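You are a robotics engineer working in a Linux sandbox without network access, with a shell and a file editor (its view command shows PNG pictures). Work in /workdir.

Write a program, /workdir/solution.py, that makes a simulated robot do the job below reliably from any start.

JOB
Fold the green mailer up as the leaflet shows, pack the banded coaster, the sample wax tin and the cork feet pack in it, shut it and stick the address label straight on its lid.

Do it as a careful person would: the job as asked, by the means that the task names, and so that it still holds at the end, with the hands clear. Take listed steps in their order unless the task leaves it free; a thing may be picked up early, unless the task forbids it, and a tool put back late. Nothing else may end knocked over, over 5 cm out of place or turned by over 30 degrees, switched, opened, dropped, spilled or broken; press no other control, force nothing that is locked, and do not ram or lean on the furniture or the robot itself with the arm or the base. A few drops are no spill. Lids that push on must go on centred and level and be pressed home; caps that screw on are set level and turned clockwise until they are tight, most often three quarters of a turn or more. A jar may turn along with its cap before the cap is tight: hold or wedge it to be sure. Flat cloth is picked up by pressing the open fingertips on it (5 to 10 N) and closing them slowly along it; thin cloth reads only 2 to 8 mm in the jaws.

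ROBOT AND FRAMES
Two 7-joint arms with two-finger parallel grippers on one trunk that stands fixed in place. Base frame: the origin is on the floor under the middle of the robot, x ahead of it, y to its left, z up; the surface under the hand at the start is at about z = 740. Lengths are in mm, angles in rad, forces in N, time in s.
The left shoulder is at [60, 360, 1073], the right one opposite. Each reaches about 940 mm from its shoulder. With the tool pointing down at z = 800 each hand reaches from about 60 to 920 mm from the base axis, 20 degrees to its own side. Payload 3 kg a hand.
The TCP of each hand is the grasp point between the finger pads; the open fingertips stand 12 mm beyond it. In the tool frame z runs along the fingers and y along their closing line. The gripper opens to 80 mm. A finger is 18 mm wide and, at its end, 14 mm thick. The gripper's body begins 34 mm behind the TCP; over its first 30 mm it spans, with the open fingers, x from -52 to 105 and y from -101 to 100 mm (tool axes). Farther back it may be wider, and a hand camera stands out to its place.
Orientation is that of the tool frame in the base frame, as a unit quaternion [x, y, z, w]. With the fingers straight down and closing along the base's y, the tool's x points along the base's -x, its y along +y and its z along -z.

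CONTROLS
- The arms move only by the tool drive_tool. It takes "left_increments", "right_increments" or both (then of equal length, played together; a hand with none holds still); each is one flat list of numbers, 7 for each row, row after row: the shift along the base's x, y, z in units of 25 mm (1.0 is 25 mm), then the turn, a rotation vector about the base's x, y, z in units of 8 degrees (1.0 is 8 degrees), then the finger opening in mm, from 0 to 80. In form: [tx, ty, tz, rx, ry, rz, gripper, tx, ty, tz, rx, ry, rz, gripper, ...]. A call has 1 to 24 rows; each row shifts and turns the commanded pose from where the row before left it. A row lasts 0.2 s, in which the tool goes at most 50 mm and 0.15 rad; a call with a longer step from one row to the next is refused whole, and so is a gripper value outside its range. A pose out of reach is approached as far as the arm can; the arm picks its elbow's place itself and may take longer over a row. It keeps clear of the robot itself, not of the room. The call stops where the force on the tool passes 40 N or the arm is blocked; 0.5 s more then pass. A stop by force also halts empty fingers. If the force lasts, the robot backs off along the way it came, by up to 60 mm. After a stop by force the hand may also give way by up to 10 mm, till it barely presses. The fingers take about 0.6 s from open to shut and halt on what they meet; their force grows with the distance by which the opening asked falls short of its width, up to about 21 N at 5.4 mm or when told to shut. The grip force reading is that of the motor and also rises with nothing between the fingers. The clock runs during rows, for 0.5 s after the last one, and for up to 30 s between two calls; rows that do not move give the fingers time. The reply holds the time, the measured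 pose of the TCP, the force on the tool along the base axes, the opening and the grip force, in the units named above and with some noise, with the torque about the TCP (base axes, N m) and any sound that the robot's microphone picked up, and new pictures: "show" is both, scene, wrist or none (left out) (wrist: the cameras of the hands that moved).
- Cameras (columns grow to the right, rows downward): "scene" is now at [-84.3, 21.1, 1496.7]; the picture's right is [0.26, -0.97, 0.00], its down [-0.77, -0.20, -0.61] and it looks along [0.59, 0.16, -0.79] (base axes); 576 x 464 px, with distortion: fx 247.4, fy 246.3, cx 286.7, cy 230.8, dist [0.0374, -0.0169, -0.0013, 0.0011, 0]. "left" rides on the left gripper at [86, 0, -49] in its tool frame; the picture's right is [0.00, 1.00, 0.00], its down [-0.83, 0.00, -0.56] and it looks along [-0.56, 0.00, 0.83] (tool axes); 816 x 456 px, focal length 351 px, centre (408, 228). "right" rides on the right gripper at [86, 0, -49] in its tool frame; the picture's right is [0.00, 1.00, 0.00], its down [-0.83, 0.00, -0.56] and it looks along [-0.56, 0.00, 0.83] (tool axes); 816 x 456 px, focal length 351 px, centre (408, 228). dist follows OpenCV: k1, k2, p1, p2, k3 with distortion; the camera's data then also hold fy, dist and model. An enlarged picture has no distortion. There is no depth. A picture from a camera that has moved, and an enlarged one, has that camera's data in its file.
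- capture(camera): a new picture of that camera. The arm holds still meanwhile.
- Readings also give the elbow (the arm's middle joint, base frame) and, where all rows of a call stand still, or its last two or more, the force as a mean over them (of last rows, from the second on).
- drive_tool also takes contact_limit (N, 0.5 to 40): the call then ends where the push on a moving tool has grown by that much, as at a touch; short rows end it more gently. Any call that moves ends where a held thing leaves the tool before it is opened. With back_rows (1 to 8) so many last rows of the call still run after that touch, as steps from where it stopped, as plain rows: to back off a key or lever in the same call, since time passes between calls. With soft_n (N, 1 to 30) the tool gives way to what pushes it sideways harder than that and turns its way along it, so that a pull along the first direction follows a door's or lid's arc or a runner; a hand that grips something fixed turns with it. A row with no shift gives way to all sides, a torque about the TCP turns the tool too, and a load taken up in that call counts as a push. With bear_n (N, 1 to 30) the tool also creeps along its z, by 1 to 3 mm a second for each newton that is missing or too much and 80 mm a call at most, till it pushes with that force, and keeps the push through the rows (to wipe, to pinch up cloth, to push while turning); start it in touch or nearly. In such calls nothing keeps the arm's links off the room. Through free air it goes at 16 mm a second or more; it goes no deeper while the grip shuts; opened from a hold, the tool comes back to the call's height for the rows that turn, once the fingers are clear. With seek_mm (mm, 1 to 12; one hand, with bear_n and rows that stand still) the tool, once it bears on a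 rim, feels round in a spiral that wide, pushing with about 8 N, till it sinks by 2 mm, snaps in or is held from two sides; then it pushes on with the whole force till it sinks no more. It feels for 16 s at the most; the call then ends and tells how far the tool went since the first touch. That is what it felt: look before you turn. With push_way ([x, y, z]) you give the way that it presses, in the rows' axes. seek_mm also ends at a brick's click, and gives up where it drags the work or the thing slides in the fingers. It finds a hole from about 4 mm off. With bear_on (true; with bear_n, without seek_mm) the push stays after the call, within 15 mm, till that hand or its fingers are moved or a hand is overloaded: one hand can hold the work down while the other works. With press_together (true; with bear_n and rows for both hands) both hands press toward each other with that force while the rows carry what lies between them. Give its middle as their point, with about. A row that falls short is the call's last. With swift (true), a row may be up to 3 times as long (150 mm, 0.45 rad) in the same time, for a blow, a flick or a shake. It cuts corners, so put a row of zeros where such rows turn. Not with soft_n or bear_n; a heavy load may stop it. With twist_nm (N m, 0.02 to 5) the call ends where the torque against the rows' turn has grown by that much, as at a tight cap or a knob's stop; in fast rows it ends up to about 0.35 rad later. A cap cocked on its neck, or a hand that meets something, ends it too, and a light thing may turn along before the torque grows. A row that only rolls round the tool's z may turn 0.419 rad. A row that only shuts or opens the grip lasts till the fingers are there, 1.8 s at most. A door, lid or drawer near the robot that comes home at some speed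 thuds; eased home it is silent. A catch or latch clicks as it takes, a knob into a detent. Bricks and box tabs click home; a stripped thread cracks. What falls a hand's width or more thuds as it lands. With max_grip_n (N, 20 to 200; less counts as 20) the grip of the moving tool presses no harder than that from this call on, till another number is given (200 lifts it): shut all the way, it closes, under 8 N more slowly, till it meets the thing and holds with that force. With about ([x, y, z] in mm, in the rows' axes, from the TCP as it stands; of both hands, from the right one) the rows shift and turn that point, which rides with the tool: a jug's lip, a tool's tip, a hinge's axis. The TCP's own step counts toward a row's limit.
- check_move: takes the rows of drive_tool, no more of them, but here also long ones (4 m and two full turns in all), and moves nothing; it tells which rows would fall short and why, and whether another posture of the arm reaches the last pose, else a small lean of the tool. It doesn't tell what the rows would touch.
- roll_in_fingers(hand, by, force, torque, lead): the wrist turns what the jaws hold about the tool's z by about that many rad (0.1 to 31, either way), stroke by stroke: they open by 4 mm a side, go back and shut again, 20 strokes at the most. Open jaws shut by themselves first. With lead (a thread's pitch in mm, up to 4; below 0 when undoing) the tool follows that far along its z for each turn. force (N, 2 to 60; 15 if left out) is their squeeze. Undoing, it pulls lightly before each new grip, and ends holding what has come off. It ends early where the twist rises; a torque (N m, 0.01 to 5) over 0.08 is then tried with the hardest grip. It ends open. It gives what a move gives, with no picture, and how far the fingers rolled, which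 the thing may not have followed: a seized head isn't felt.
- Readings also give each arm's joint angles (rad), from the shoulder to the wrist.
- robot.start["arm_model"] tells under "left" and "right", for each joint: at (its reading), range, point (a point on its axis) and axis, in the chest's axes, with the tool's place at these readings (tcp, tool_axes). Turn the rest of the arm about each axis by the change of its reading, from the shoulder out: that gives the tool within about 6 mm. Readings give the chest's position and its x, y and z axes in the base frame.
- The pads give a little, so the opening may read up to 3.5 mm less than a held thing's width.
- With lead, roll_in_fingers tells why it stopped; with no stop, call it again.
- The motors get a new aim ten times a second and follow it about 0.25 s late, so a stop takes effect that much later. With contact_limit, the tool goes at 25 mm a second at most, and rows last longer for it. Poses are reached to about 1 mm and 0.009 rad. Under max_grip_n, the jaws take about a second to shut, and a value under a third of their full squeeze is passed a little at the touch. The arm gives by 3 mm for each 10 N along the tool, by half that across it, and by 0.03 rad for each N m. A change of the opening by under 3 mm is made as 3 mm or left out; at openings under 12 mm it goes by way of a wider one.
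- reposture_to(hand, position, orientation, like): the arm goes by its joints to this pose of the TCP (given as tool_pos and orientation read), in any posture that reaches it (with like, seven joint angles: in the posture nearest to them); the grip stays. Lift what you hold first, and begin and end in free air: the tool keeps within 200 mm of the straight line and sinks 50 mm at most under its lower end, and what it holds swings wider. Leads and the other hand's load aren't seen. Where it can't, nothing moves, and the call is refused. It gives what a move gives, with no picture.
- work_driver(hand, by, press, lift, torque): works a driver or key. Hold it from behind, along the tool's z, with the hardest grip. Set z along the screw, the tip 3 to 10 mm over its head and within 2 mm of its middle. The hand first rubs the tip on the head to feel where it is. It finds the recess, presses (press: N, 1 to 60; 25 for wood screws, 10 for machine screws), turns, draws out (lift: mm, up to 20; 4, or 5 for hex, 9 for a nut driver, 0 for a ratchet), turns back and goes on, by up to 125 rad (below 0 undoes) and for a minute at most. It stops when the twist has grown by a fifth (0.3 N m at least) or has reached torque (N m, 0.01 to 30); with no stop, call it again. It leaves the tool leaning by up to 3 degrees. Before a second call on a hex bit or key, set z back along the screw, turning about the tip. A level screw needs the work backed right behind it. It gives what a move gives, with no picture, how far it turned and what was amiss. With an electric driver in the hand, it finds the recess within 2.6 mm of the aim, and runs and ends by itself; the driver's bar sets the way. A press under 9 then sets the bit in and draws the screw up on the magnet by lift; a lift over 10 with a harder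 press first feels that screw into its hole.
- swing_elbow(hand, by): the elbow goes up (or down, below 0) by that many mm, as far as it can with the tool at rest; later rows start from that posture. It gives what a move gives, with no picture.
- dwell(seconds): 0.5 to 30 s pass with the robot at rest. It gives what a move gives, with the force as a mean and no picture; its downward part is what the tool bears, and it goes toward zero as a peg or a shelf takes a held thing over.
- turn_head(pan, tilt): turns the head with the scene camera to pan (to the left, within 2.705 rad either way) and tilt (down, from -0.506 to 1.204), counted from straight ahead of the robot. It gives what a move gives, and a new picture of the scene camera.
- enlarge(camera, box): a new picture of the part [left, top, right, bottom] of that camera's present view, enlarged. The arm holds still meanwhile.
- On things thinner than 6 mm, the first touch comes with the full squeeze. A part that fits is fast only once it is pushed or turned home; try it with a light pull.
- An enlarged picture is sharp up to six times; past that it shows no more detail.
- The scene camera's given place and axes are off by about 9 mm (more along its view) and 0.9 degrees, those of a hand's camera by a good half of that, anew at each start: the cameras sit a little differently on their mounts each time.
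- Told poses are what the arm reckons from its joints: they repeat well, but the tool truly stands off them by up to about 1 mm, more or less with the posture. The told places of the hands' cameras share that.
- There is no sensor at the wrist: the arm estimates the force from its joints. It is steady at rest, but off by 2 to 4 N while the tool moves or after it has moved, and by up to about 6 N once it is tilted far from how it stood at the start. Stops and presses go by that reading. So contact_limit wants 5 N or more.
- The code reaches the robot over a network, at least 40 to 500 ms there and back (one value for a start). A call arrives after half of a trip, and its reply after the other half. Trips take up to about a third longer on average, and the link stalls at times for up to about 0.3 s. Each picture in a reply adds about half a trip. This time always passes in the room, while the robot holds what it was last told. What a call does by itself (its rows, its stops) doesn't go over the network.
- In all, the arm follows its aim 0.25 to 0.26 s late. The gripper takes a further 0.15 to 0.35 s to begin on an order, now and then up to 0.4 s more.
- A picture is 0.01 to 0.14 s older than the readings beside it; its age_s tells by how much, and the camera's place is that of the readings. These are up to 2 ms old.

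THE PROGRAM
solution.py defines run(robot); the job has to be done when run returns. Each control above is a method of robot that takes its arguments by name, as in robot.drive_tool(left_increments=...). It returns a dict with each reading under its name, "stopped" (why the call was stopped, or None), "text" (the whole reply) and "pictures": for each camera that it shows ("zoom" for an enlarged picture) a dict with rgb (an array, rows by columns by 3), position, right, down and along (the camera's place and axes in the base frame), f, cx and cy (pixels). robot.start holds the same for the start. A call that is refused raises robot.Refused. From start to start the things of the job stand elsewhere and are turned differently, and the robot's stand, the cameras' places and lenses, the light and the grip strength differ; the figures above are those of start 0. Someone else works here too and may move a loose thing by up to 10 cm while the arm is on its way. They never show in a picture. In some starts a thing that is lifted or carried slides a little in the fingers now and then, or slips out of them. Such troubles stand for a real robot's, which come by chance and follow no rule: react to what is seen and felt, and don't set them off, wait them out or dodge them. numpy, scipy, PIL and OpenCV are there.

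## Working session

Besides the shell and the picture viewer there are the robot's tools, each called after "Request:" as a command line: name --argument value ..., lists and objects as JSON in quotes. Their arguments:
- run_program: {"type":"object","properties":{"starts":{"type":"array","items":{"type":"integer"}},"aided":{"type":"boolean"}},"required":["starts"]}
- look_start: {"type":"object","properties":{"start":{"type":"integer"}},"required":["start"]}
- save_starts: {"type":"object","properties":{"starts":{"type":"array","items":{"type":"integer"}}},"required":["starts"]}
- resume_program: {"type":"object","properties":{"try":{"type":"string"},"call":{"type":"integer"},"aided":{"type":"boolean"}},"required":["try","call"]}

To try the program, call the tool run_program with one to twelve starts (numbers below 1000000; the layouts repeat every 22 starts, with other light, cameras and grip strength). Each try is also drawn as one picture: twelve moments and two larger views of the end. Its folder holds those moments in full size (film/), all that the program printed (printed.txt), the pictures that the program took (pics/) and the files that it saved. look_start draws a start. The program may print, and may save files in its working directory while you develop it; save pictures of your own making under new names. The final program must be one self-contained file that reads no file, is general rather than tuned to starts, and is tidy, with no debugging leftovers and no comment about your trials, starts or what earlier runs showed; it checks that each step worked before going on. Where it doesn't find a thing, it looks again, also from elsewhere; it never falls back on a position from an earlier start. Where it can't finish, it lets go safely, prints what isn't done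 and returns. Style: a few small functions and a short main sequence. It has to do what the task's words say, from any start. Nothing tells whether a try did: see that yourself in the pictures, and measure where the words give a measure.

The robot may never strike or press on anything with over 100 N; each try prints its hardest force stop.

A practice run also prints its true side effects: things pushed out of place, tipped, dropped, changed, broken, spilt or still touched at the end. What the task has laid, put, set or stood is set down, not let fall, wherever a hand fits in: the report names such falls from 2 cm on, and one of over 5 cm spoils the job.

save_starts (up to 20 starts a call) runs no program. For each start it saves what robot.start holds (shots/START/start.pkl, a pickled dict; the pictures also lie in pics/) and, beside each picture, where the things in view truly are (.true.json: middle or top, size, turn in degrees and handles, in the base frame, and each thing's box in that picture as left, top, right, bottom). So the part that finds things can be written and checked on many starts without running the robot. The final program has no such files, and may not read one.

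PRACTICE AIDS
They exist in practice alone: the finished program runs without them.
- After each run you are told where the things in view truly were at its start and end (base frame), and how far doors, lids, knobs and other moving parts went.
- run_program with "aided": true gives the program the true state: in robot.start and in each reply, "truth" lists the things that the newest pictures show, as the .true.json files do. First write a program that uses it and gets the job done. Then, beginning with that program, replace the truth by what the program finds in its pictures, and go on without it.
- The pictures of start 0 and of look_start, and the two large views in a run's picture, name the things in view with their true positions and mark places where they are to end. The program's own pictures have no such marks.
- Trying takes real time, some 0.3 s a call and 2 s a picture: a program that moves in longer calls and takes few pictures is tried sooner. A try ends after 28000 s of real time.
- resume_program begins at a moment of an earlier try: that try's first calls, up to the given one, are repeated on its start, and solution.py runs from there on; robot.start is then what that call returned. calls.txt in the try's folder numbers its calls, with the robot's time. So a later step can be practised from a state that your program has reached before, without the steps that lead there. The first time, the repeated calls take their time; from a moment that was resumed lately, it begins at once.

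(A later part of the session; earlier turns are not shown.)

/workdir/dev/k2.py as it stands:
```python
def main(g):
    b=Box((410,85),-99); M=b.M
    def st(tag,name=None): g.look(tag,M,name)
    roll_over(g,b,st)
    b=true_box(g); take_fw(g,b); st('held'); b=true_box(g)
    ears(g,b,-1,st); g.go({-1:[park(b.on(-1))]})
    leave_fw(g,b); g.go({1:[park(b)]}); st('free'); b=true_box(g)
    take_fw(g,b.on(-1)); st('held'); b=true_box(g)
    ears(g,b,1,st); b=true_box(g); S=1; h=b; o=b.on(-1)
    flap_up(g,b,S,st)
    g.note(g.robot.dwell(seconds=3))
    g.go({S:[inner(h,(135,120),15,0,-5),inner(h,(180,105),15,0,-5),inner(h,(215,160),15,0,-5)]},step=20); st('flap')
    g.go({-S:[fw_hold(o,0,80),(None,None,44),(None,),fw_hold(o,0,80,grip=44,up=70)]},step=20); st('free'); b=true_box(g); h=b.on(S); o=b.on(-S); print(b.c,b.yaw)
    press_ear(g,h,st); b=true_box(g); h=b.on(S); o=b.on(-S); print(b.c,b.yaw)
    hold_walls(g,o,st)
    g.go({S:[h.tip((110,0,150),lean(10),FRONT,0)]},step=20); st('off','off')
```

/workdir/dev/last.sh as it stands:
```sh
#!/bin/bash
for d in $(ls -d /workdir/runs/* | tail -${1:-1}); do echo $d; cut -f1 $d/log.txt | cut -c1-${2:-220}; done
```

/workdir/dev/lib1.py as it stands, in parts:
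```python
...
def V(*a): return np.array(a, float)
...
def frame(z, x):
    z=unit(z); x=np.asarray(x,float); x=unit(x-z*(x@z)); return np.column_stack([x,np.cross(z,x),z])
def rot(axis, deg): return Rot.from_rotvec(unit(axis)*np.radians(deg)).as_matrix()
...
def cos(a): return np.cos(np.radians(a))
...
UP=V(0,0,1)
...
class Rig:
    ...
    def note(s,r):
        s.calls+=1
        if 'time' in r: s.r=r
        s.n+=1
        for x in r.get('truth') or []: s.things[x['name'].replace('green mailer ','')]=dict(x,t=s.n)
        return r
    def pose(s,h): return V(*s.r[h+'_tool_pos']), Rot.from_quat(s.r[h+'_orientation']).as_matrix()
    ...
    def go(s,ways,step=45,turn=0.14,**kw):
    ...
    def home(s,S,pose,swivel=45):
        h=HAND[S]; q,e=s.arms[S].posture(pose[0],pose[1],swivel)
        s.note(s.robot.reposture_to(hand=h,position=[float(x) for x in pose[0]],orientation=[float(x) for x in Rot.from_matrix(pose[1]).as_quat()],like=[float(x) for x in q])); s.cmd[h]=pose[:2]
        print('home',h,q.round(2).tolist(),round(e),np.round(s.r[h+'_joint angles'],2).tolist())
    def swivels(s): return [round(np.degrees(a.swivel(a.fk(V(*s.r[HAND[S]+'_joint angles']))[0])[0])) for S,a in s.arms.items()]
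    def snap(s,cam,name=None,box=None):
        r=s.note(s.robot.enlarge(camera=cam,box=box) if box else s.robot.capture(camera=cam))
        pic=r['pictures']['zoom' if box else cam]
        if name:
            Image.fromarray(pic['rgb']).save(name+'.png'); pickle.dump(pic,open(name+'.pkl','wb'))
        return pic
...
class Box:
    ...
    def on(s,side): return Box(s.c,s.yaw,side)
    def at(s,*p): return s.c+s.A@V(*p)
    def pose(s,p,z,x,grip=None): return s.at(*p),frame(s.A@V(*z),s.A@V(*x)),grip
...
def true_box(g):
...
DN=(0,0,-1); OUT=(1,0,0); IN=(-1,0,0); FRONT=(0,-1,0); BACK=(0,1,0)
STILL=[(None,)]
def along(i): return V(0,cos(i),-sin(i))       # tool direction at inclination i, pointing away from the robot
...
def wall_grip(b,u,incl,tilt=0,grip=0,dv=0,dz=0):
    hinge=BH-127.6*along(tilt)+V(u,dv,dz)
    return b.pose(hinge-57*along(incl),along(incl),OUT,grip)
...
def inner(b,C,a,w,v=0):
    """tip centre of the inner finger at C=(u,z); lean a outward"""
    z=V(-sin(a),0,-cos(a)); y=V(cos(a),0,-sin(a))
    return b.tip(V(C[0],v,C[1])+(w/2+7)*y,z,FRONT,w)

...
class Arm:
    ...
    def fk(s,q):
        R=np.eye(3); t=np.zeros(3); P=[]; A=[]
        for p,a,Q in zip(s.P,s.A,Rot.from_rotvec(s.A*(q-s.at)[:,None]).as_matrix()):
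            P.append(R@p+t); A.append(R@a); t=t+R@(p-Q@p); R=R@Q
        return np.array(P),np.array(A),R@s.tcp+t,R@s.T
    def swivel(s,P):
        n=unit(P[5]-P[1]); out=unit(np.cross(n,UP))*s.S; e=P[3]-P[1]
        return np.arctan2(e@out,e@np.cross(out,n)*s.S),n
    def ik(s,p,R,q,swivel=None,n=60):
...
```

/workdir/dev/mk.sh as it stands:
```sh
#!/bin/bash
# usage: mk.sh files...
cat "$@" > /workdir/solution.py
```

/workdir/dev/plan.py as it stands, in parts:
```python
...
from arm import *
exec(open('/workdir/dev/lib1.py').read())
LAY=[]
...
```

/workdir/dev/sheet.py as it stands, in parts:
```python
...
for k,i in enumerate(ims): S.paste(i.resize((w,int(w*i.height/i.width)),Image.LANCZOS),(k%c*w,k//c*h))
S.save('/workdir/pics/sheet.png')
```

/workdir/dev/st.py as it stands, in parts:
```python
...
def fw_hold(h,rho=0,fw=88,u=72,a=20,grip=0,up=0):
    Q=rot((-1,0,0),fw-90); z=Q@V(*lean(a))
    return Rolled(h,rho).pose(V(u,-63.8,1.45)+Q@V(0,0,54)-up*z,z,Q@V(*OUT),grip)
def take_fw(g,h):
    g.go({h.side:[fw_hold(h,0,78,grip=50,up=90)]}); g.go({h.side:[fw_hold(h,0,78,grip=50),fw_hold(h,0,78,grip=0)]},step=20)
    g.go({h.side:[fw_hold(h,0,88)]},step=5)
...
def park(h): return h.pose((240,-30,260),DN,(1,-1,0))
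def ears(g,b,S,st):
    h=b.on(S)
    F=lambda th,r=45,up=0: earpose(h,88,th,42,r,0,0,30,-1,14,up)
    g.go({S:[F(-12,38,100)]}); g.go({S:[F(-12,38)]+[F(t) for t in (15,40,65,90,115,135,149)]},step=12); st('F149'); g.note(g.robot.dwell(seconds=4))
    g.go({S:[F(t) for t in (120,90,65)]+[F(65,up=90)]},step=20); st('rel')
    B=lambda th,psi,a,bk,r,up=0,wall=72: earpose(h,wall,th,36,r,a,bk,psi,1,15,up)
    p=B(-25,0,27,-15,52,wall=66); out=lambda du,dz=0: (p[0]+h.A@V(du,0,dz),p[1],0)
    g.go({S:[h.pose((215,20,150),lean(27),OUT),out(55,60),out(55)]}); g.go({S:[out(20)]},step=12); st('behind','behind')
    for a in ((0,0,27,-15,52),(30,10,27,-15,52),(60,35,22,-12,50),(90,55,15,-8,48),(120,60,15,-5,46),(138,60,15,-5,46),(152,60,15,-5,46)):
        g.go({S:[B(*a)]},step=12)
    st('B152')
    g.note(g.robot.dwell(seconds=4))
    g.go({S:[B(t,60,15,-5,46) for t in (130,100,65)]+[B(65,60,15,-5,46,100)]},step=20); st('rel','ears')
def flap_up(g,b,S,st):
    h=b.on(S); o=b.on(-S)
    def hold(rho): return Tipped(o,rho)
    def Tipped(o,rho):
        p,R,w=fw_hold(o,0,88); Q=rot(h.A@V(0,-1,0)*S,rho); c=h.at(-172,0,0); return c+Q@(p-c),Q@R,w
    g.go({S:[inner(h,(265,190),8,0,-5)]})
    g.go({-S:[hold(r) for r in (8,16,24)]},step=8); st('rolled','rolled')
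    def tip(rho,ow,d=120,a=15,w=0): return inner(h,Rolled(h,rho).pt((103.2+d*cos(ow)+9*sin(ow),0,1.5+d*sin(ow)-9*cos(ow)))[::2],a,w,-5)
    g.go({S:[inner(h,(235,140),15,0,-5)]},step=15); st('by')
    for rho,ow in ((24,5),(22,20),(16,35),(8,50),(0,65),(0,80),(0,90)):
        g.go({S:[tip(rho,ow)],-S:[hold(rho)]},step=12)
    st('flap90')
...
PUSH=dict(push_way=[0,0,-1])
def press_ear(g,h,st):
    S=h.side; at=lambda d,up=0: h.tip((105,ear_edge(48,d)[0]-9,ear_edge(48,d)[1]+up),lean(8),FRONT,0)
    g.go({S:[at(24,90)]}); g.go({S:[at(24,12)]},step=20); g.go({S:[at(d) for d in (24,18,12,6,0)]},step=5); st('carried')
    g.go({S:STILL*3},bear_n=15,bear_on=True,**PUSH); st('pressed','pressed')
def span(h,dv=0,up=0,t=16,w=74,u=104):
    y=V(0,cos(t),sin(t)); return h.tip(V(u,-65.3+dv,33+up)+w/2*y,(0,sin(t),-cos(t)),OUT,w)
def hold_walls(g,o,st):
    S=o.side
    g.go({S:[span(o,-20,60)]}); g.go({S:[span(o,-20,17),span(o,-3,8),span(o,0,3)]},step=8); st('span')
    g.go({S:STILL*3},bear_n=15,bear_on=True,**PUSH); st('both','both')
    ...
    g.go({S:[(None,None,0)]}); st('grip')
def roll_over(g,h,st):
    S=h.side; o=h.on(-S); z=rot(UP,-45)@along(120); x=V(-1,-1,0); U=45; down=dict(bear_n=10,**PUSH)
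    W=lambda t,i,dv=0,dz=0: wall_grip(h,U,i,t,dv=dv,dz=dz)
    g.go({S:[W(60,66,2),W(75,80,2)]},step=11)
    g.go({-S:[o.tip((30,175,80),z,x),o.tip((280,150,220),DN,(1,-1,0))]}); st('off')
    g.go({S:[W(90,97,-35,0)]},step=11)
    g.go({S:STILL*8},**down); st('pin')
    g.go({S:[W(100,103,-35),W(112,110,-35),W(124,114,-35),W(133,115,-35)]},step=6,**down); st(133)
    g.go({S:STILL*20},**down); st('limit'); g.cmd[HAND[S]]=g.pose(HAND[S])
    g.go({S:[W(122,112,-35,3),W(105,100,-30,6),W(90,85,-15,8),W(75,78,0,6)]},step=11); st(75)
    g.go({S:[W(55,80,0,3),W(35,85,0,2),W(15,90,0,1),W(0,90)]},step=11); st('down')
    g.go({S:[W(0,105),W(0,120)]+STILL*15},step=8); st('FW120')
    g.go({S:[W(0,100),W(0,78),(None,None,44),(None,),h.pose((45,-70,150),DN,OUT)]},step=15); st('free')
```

```bash
cd /workdir; python3 - <<'EOF'
s=open('dev/st.py').read()
a=s.index("def roll_over(")
s=s[:a]+'''def roll_over(g,h,st):
    S=h.side; o=h.on(-S); z=rot(UP,-45)@along(120); x=V(-1,-1,0); U=45; down=dict(bear_n=10,**PUSH); hand=HAND[S]
    W=lambda t,i,dv=0,dz=0: wall_grip(h,U,i,t,dv=dv,dz=dz)
    g.go({S:[W(60,66,2),W(75,80,2)]},step=11)
    g.go({-S:[o.tip((30,175,80),z,x),o.tip((280,150,220),DN,(1,-1,0))]}); st('off')
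    dv=-35; g.go({S:[W(78,97,dv,1)]},step=11)
    g.go({S:STILL*8},**down); st('pin')
    g.go({S:[W(t,i,dv) for t,i in ((90,101),(102,106),(114,111),(126,115))]},step=6,**down)
    for _ in range(3):
        p,R=g.cmd[hand]=g.pose(hand); F=h.A.T@(p+57*R[:,2]-h.c); t=180-np.degrees(np.arcsin(min(1,(F[2]-1)/127.6))); dv=F[1]-63.8+127.6*cos(t); st('t=%.0f dv=%.0f'%(t,dv))
        if t>134: break
        g.go({S:[W(137,115,dv)]+STILL*3},step=6,**down)
    g.go({S:STILL*20},**down); st('limit'); g.cmd[hand]=g.pose(hand)
    g.go({S:[W(122,112,dv,3),W(105,100,dv,6),W(90,85,dv/2,8),W(75,78,0,6)]},step=11); st(75)
    g.go({S:[W(55,80,0,3),W(35,85,0,2),W(15,90,0,0),W(0,90,0,-1)]},step=11); st('down')
    g.go({S:[W(0,105,0,-1),W(0,121,0,-1)]+STILL*20},step=8); st('FW120')
    g.go({S:[W(0,100),W(0,72),(None,None,56),(None,),h.pose(V(45,-63.8,0)-150*along(72),along(72),OUT)]},step=15); st('free')
'''
s=s.replace("def ears(g,b,S,st):\n    h=b.on(S)\n","def ears(g,b,S,st):\n    h=b.on(S); g.elbow(S); g.elbow(-S)\n")
s=s.replace("g.go({S:[F(-12,38,100)]}); g.go","g.go({S:[F(-12,38,100)]}); g.elbow(S); g.go")
s=s.replace("out(55,60),out(55)]}); g.go","out(55,60),out(55)]}); g.elbow(S); g.go")
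s=s.replace("g.go({h.side:[fw_hold(h,0,78,grip=50,up=90)]}); g.go","g.go({h.side:[fw_hold(h,0,78,grip=50,up=90)]}); g.elbow(h.side); g.go")
s=s.replace("g.go({S:[inner(h,(265,190),8,0,-5)]})","g.go({S:[inner(h,(265,190),8,0,-5)]}); g.elbow(S)")
s=s.replace("g.go({S:[at(24,90)]});","g.go({S:[at(24,90)]}); g.elbow(S);").replace("g.go({S:[span(o,-20,60)]});","g.go({S:[span(o,-20,60)]}); g.elbow(S);")
open('dev/st.py','w').write(s)
s=open('dev/lib1.py').read()
s=s.replace("    def swivels(s):","""    def elbow(s,S,want=48):
        h=HAND[S]; arm=s.arms[S]; q=V(*s.r[h+'_joint angles']); P,_,p,R=arm.fk(q); now=np.degrees(arm.swivel(P)[0])
        if abs(now-want)<12: return
        by=arm.fk(arm.ik(p,R,q,want)[0])[0][3,2]-P[3,2]
        if now>3: s.note(s.robot.swing_elbow(hand=h,by=float(by)))
        print('elbow',h,round(now),round(by),s.swivels())
    def swivels(s):""")
open('dev/lib1.py','w').write(s)
EOF
dev/mk.sh dev/lib1.py dev/st.py dev/k2.py
```

```text
(no output)
```

Request:
resume_program --try "061_start1" --call 33 --aided true

```text
start 1: the program ran to its end; ended at 163 s after 67 calls; force stops 1, the hardest at 40 N; side effects: pk label feed is still touched; pk box front is still touched; picture: runs/064_start1/film.png
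truly, at the start (base frame, mm): green mailer middle [410.0, 85.0, 741.0], turned -99.0 degrees; banded coaster middle [322.0, 318.0, 791.0], turned -90.0 degrees; green mailer inside top [414.0, 84.0, 743.0], turned -99.0 degrees; sample wax tin middle [341.0, 425.0, 748.0], turned -175.0 degrees; cork feet pack middle [503.0, 432.0, 748.0], turned 126.0 degrees; address label middle [426.0, -325.0, 815.0], turned -77.0 degrees; green mailer left inner wall middle [443.0, 292.0, 741.0], turned to 0.0 degrees (shut 90.0, open 0.0); green mailer left wall top middle [437.0, 257.0, 741.0], turned to 0.0 degrees (shut 90.0, open 0.0); coaster stand middle [322.0, 318.0, 748.0], turned -80.0 degrees; green mailer tuck flap middle [693.0, 40.0, 741.0], turned to -0.0 degrees (shut 90.0, open 0.0); green mailer right lid wing middle [584.0, -61.0, 741.0], turned to 0.0 degrees (shut 90.0, open 0.0); green mailer left outer wall middle [432.0, 220.0, 741.0], turned to 0.0 degrees (shut 90.0, open 0.0); green mailer lid middle [601.0, 55.0, 741.0], turned to -0.0 degrees (shut 90.0, open 0.0); green mailer left front ear middle [335.0, 227.0, 741.0], turned to -0.0 degrees (shut 90.0, open 0.0); green mailer left back ear middle [525.0, 197.0, 741.0], turned to 0.0 degrees (shut 90.0, open 0.0); mailer leaflet middle [650.0, -335.0, 873.0], turned -94.0 degrees
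truly, at the end (base frame, mm): green mailer middle [428.0, 76.0, 742.0], turned -101.0 degrees; green mailer inside top [432.0, 75.0, 743.0], turned -101.0 degrees; address label middle [426.0, -325.0, 815.0], turned -77.0 degrees; green mailer left front ear middle [412.0, 183.0, 775.0], turned to 85.6 degrees (shut 90.0, open 0.0); green mailer front wall middle [364.0, 89.0, 775.0], turned to 87.5 degrees (shut 90.0, open 0.0); green mailer right back ear middle [480.0, -65.0, 771.0], turned to 0.3 degrees (shut 90.0, open 0.0); green mailer right lid wing middle [524.0, -62.0, 859.0], turned to 0.3 degrees (shut 90.0, open 0.0); green mailer left outer wall middle [454.0, 210.0, 742.0], turned to 0.3 degrees (shut 90.0, open 0.0); green mailer left back ear middle [500.0, 168.0, 783.0], turned to 81.1 degrees (shut 90.0, open 0.0); green mailer right inner wall middle [388.0, -130.0, 742.0], turned to -0.0 degrees (shut 90.0, open 0.0); green mailer right wall top middle [395.0, -95.0, 742.0], turned to -0.0 degrees (shut 90.0, open 0.0); green mailer left wall top middle [461.0, 247.0, 742.0], turned to -0.0 degrees (shut 90.0, open 0.0); green mailer right outer wall middle [402.0, -59.0, 742.0], turned to 0.1 degrees (shut 90.0, open 0.0); green mailer back wall middle [505.0, 61.0, 772.0], turned to 64.1 degrees (shut 90.0, open 0.0); green mailer left inner wall middle [468.0, 282.0, 742.0], turned to -0.0 degrees (shut 90.0, open 0.0); green mailer right front ear middle [373.0, -17.0, 775.0], turned to 87.1 degrees (shut 90.0, open 0.0)
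truly, parts that move: green mailer left inner wall turns from 90 (shut) to 0 (open) degrees: 0 at the start, 0 to 0 on the way, -0 at the end; green mailer left wall top turns from 90 (shut) to 0 (open) degrees: 0 at the start, 0 to 0 on the way, -0 at the end; green mailer tuck flap turns from 90 (shut) to 0 (open) degrees: -0 at the start, -0 to 0.8 on the way, 0.8 at the end; green mailer right lid wing turns from 90 (shut) to 0 (open) degrees: 0 at the start, 0 to 0.4 on the way, 0.3 at the end; green mailer left outer wall turns from 90 (shut) to 0 (open) degrees: 0 at the start, -0.1 to 0.3 on the way, 0.3 at the end; green mailer lid turns from 90 (shut) to 0 (open) degrees: -0 at the start, -0.2 to 8.4 on the way, -0.2 at the end; green mailer left front ear turns from 90 (shut) to 0 (open) degrees: -0 at the start, -0 to 148.8 on the way, 85.6 at the end; green mailer left back ear turns from 90 (shut) to 0 (open) degrees: 0 at the start, 0 to 141.4 on the way, 81.1 at the end
```

```bash
cd /workdir; dev/last.sh 1
```

```text
/workdir/runs/064_start1
SHORT left [ -3.7   0.5 -11.1] 1 [ 1.8 -0.8 -1.7  2.2 -0.9  1.1 -0.3]
#4 off | BW=62 FW=10 | [465, 76, 811] -99.0 69 L [ 0.8 -0.2  0. ] 0.0 R [ 0.3 -0.6  2.7] 2.3 sw [45, 32] 
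#7 pin | BW=74 FW=21 | [430, 81, 804] -99.0 75 L [ 0.1  0.1 -0.4] 0.0 R [-0.6  0.8  5.6] 2.4 sw [44, 41] 
#9 t=125 dv=-34 | BW=121 FW=-4 | [481, 73, 797] -99.0 121 L [-0.2 -0.   0.2] 0.0 R [-0.6 -3.8  6.5] 2.4 sw [44, 52] 
#11 t=135 dv=-30 | BW=131 FW=-16 TF=1 | [492, 71, 790] -99.0 132 L [-0.2 -0.  -0.1] 0.0 R [0.4 0.6 8.7] 2.4 sw [44, 51] 
#13 limit | BW=132 FW=-16 TF=1 | [493, 71, 789] -99.0 132 L [-0.4 -0.1 -0.1] 0.0 R [-0.7  0.9  9.8] 2.4 sw [44, 51] 
#15 75 | BW=77 FW=-2 | [450, 78, 811] -99.0 80 L [-0.5  0.1 -0.2] 0.0 R [ 0.8 -0.2  0.6] 2.3 sw [44, 27] 
#17 down | BW=60 FW=87 ROW=1 | [411, 84, 745] -99.0 3 L [ 0.2 -1.3  0.2] 0.0 R [-0.8 -0.5  5.8] 2.2 sw [44, 35] 
#19 FW120 | BW=61 FW=118 | [414, 85, 744] -99.0 2 L [-1.3  0.2  0.6] 0.0 R [-0.5 -1.1  2.7] 2.3 sw [44, 55] 
#21 free | BW=64 FW=67 | [424, 82, 741] -99.0 0 L [ 0.2 -1.1  0.1] 0.0 R [-0.8  1.3  0.8] 56.4 sw [44, 18] 
elbow right 9 -98 [44, 48]
#26 held | BW=63 FW=87 | [425, 79, 742] -100.0 0 L [-0.4 -0.7  1.6] 0.0 R [-0.7 -1.1  1.7] 2.7 sw [44, 54] 
#29 F149 | BW=64 FW=87 | [424, 79, 742] -100.0 0 L [-0.9  0.2 -1.1] 0.0 R [ 0.1 -3.1  0.2] 2.7 sw [40, 54] 
#32 rel | FW=87 LFE=86 | [425, 79, 742] -100.0 0 L [ 0.2 -1.2 -1.1] 0.0 R [ 0.1 -0.7  0.8] 2.7 sw [39, 54] 
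elbow left 63 61 [49, 54]
#37 behind | FW=87 | [425, 80, 742] -100.0 0 L [-1.7 -0.6  1.2] 0.0 R [ 1.9 -1.1  2.8] 2.7 sw [47, 54] 
#45 B152 | BW=64 FW=87 LBE=141 LFE=86 | [425, 79, 742] -100.0 0 L [-2.4 -1.6 -0.7] 0.0 R [-0.1  0.4  3.4] 2.7 sw [25, 54] 
#49 rel | FW=87 LBE=81 LFE=86 | [425, 80, 742] -100.0 0 L [-0.3  0.2 -0.9] 0.0 R [-0.8  0.9  1.1] 2.7 sw [31, 54] 
#53 free | LBE=81 LFE=86 | [426, 75, 741] -101.0 0 L [0.4 0.8 0.2] 0.0 R [-0.9 -0.7  0.7] 44.5 sw [40, 53] 
elbow left -4 -115 [-4, 53]
#57 held | BW=63 FW=87 LBE=81 LFE=86 | [428, 76, 741] -101.0 0 L [-1.8 -2.7  6.7] 2.8 R [-1.4  0.5  0.5] 44.5 sw [4, 53] 
elbow left 4 -125 [-54, 53]
#61 F149 | BW=64 FW=88 LBE=81 LFE=86 RFE=150 | [428, 76, 742] -101.0 0 L [-0.4 -2.2  8.5] 2.8 R [1.4 2.2 3.8] 0.0 sw [-54, 43] 
#64 rel | BW=64 FW=88 LBE=81 LFE=86 RFE=87 | [428, 76, 742] -101.0 0 L [-1.1 -1.   7.4] 2.8 R [0.6 1.1 1.6] 0.0 sw [-54, 39] 
NOTE 65 ['stopped in row 11 (right hand): the force on the tool passed its limit at 40 N (the readings are from after the stop); the commanded pose is now the m']
#67 ABORT | BW=64 FW=88 LBE=81 RFE=87 | [428, 76, 742] -101.0 0 L [-0.5  0.5  0.4] 2.8 R [-0.6  3.6  3. ] 10.0 sw [-54, 54] 
```

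```bash
cd /workdir; cat > dev/survey.py <<'EOF'
def main(g):
    g.strict=False; data=[]
    def shot(tag,cam,box=None):
        p=g.snap(cam,box=box); data.append(dict(p,tag=tag,cam=cam,pose=g.pose(cam) if cam!='scene' else None,rgb=cv2.imencode('.png',p['rgb'])[1]))
    g.note(g.robot.dwell(seconds=0.5))
    g.home(-1,(V(330,640,1060),frame(DN,(-1,0.3,0)))); g.home(1,(V(330,-640,1100),frame(DN,(-1,-0.3,0))))
    for pan in (0.55,-0.55,0.05):
        g.note(g.robot.turn_head(pan=pan,tilt=0.92)); shot('pan%g'%pan,'scene')
        if pan!=0.05: shot('zpan%g'%pan,'scene',[164,110,412,310])
    b=true_box(g)
    shot('zl','scene',[40,110,288,310]); shot('zm','scene',[164,110,412,310]); shot('zr','scene',[288,110,536,310])
    for S in (1,-1):
        h=b.on(S)
        g.home(S,h.pose((70,-20,210),DN,FRONT,80)); g.go({S:[(None,None,80)]}); shot('A',HAND[S])
        g.go({S:[h.pose((90,60,190),DN,OUT)]}); shot('B',HAND[S])
        g.go({S:[h.pose((60,-20,130),(0.15,-0.25,-1),(1,-1,0))]}); shot('C',HAND[S])
        for n in (('address label',) if S==1 else ('banded coaster','sample wax tin','cork feet pack')):
            c=V(*g.things[n]['centre']); p=g.pose(HAND[S])[0]
            g.go({S:[(V(p[0],p[1],970),),(V(c[0]-20,c[1],max(c[2]+130,900)),frame(DN,(-1,0,0)))]}); shot(n,HAND[S])
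        g.home(S,(V(330,-640*S,1100),frame(DN,(-1,-0.3*S,0))))
    pickle.dump(dict(views=data,things=g.things,start={k:v for k,v in g.robot.start.items() if k!='pictures'}),open('survey.pkl','wb'))
    print(sorted(k for k,v in g.things.items() if 'now' not in v))
EOF
dev/mk.sh dev/lib1.py dev/survey.py
```

```text
(no output)
```

Request:
run_program --starts '[5]' --aided true

```text
start 5: the program ran to its end; ended at 59 s after 38 calls; force stops 0; side effects: none; picture: runs/065_start5/film.png
truly, at the start (base frame, mm): green mailer middle [527.0, -107.0, 741.0], turned -69.0 degrees; banded coaster middle [553.0, 321.0, 791.0], turned -90.0 degrees; green mailer inside top [531.0, -106.0, 743.0], turned -69.0 degrees; sample wax tin middle [553.0, 146.0, 748.0], turned 117.0 degrees; cork feet pack middle [635.0, 195.0, 748.0], turned -90.0 degrees; address label middle [499.0, -471.0, 815.0], turned -102.0 degrees; green mailer left inner wall middle [450.0, 88.0, 741.0], turned to 0.0 degrees (shut 90.0, open 0.0); green mailer left back ear middle [570.0, 48.0, 741.0], turned to 0.0 degrees (shut 90.0, open 0.0); coaster stand middle [553.0, 321.0, 748.0], turned -91.0 degrees; green mailer left wall top middle [464.0, 55.0, 741.0], turned to 0.0 degrees (shut 90.0, open 0.0); green mailer left lid wing middle [665.0, 73.0, 741.0], turned to 0.0 degrees (shut 90.0, open 0.0); green mailer left outer wall middle [477.0, 20.0, 741.0], turned to 0.0 degrees (shut 90.0, open 0.0); green mailer right outer wall middle [578.0, -235.0, 741.0], turned to 0.0 degrees (shut 90.0, open 0.0); green mailer right wall top middle [591.0, -269.0, 741.0], turned to 0.0 degrees (shut 90.0, open 0.0); green mailer right front ear middle [485.0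, -262.0, 741.0], turned to -0.0 degrees (shut 90.0, open 0.0); green mailer right inner wall middle [604.0, -303.0, 741.0], turned to 0.0 degrees (shut 90.0, open 0.0)
truly, at the end (base frame, mm): green mailer middle [527.0, -107.0, 741.0], turned -69.0 degrees; banded coaster middle [553.0, 321.0, 791.0], turned -90.0 degrees; green mailer inside top [531.0, -106.0, 743.0], turned -69.0 degrees; sample wax tin middle [553.0, 146.0, 748.0], turned 117.0 degrees; cork feet pack middle [635.0, 195.0, 748.0], turned -90.0 degrees; address label middle [499.0, -471.0, 815.0], turned -102.0 degrees; rod pad middle [397.0, 650.0, 759.0], turned -90.0 degrees; nut board middle [487.0, 708.0, 750.0], turned -90.0 degrees; small gauge middle [557.0, 648.0, 768.0], turned -90.0 degrees; label feeder middle [525.0, -476.0, 777.0], turned -102.0 degrees; front cap middle [555.0, 746.0, 766.0], turned -90.0 degrees
truly, parts that move: green mailer left inner wall turns from 90 (shut) to 0 (open) degrees: 0 at the start, 0 to 0 on the way, 0 at the end; green mailer left back ear turns from 90 (shut) to 0 (open) degrees: 0 at the start, 0 to 0 on the way, 0 at the end; green mailer left wall top turns from 90 (shut) to 0 (open) degrees: 0 at the start, 0 to 0 on the way, 0 at the end; green mailer left lid wing turns from 90 (shut) to 0 (open) degrees: 0 at the start, 0 to 0 on the way, 0 at the end; green mailer left outer wall turns from 90 (shut) to 0 (open) degrees: 0 at the start, 0 to 0 on the way, 0 at the end; green mailer right outer wall turns from 90 (shut) to 0 (open) degrees: 0 at the start, 0 to 0 on the way, 0 at the end; green mailer right wall top turns from 90 (shut) to 0 (open) degrees: 0 at the start, 0 to 0 on the way, 0 at the end; green mailer right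 front ear turns from 90 (shut) to 0 (open) degrees: -0 at the start, -0 to -0 on the way, -0 at the end
```

```bash
cd /workdir; dev/last.sh 1; cat > dev/vs.py <<'EOF'
import sys,pickle,cv2,numpy as np,glob
d=pickle.load(open(glob.glob('/workdir/runs/'+sys.argv[1]+'/survey.pkl')[0],'rb'))
ims=[cv2.imdecode(v['rgb'],1)[...,::-1] for v in d['views']]
S=np.zeros((290*5,400*4,3),np.uint8)
for k,(i,v) in enumerate(zip(ims,d['views'])):
    i=cv2.resize(i,(400,min(290,int(400*i.shape[0]/i.shape[1]))),interpolation=cv2.INTER_AREA).copy(); cv2.putText(i,v['cam']+' '+v['tag'],(4,16),0,0.5,(0,255,255),1); S[k//4*290:k//4*290+i.shape[0],k%4*400:k%4*400+400]=i
cv2.imwrite('/workdir/pics/sheet.png',S)
EOF
python3 dev/vs.py '065*'
```

```text
/workdir/runs/065_start5
home left [0.27, -0.84, -0.94, 2.53, -0.68, 1.27, -0.53] 0 [0.23, -0.81, -0.92, 2.54, -0.66, 1.24, -0.55]
home right [0.25, -0.84, -0.86, 2.46, -0.62, 1.36, -0.55] 0 [0.23, -0.83, -0.85, 2.46, -0.61, 1.35, -0.57]
home right [-1.1, 0.77, 1.54, 2.28, -0.92, 1.07, 0.63] 0 [-1.1, 0.72, 1.53, 2.28, -0.87, 1.04, 0.6]
home right [0.25, -0.84, -0.86, 2.46, -0.62, 1.36, -0.55] 0 [0.23, -0.83, -0.85, 2.46, -0.6, 1.35, -0.57]
home left [2.75, -0.8, -1.81, 1.99, -0.89, 1.12, 1.7] 0 [2.75, -0.78, -1.82, 1.99, -0.87, 1.1, 1.69]
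home left [0.25, -0.84, -0.86, 2.46, -0.62, 1.36, -0.55] 0 [0.23, -0.83, -0.86, 2.46, -0.61, 1.35, -0.57]
['address label', 'banded coaster', 'coaster stand', 'cork feet pack', 'front cap', 'green mailer', 'inside', 'label feeder', 'mailer leaflet', 'nut board', 'rod pad', 'sample wax tin', 'small gauge']
```

View /workdir/pics/sheet.png

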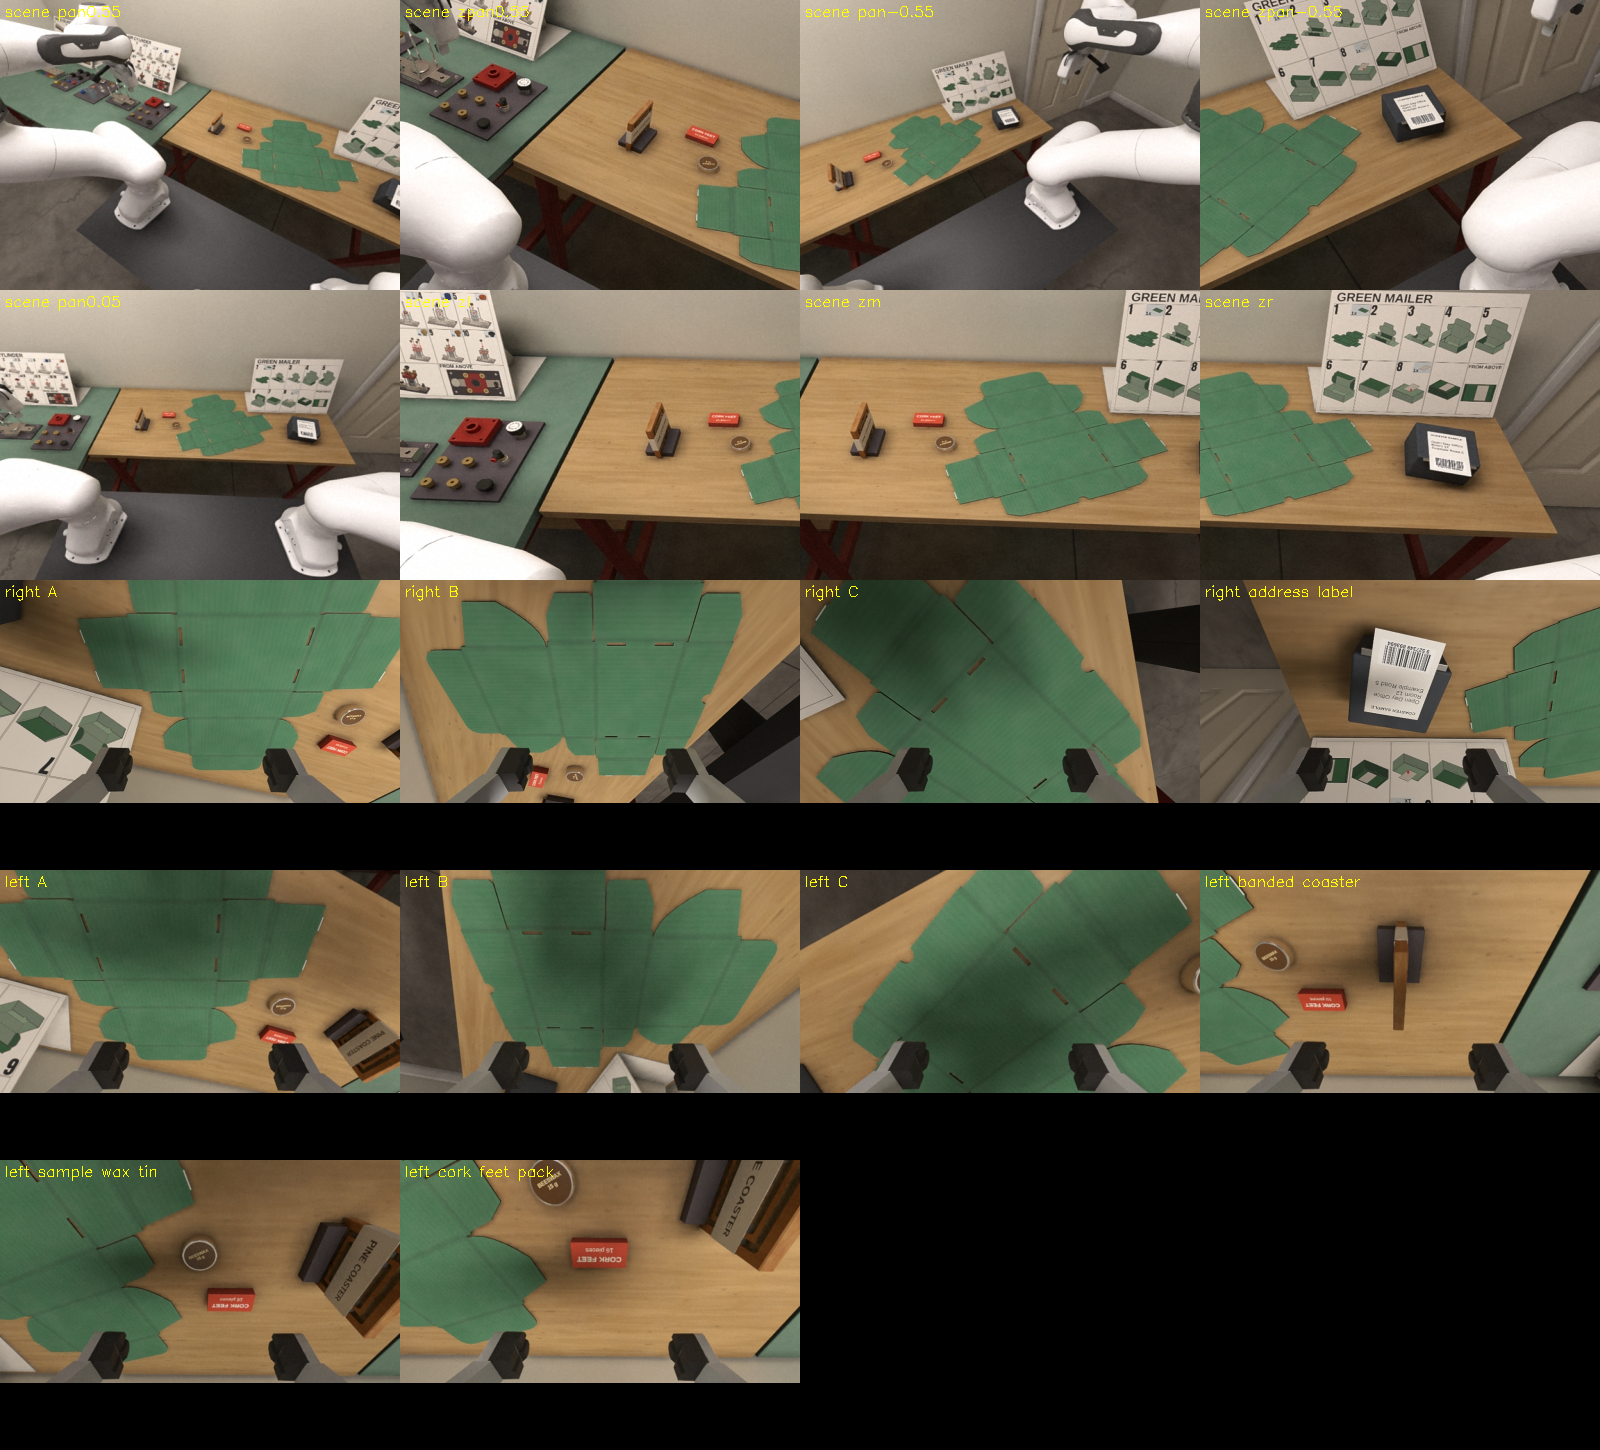

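```bash
cd /workdir; sed -i 's/V(330,640,1060)/V(300,600,1120)/; s/V(330,-640,1100)/V(300,-600,1120)/; s/V(330,-640\*S,1100)/V(300,-600*S,1120)/' dev/survey.py; dev/mk.sh dev/lib1.py dev/survey.py
```

```text
(no output)
```

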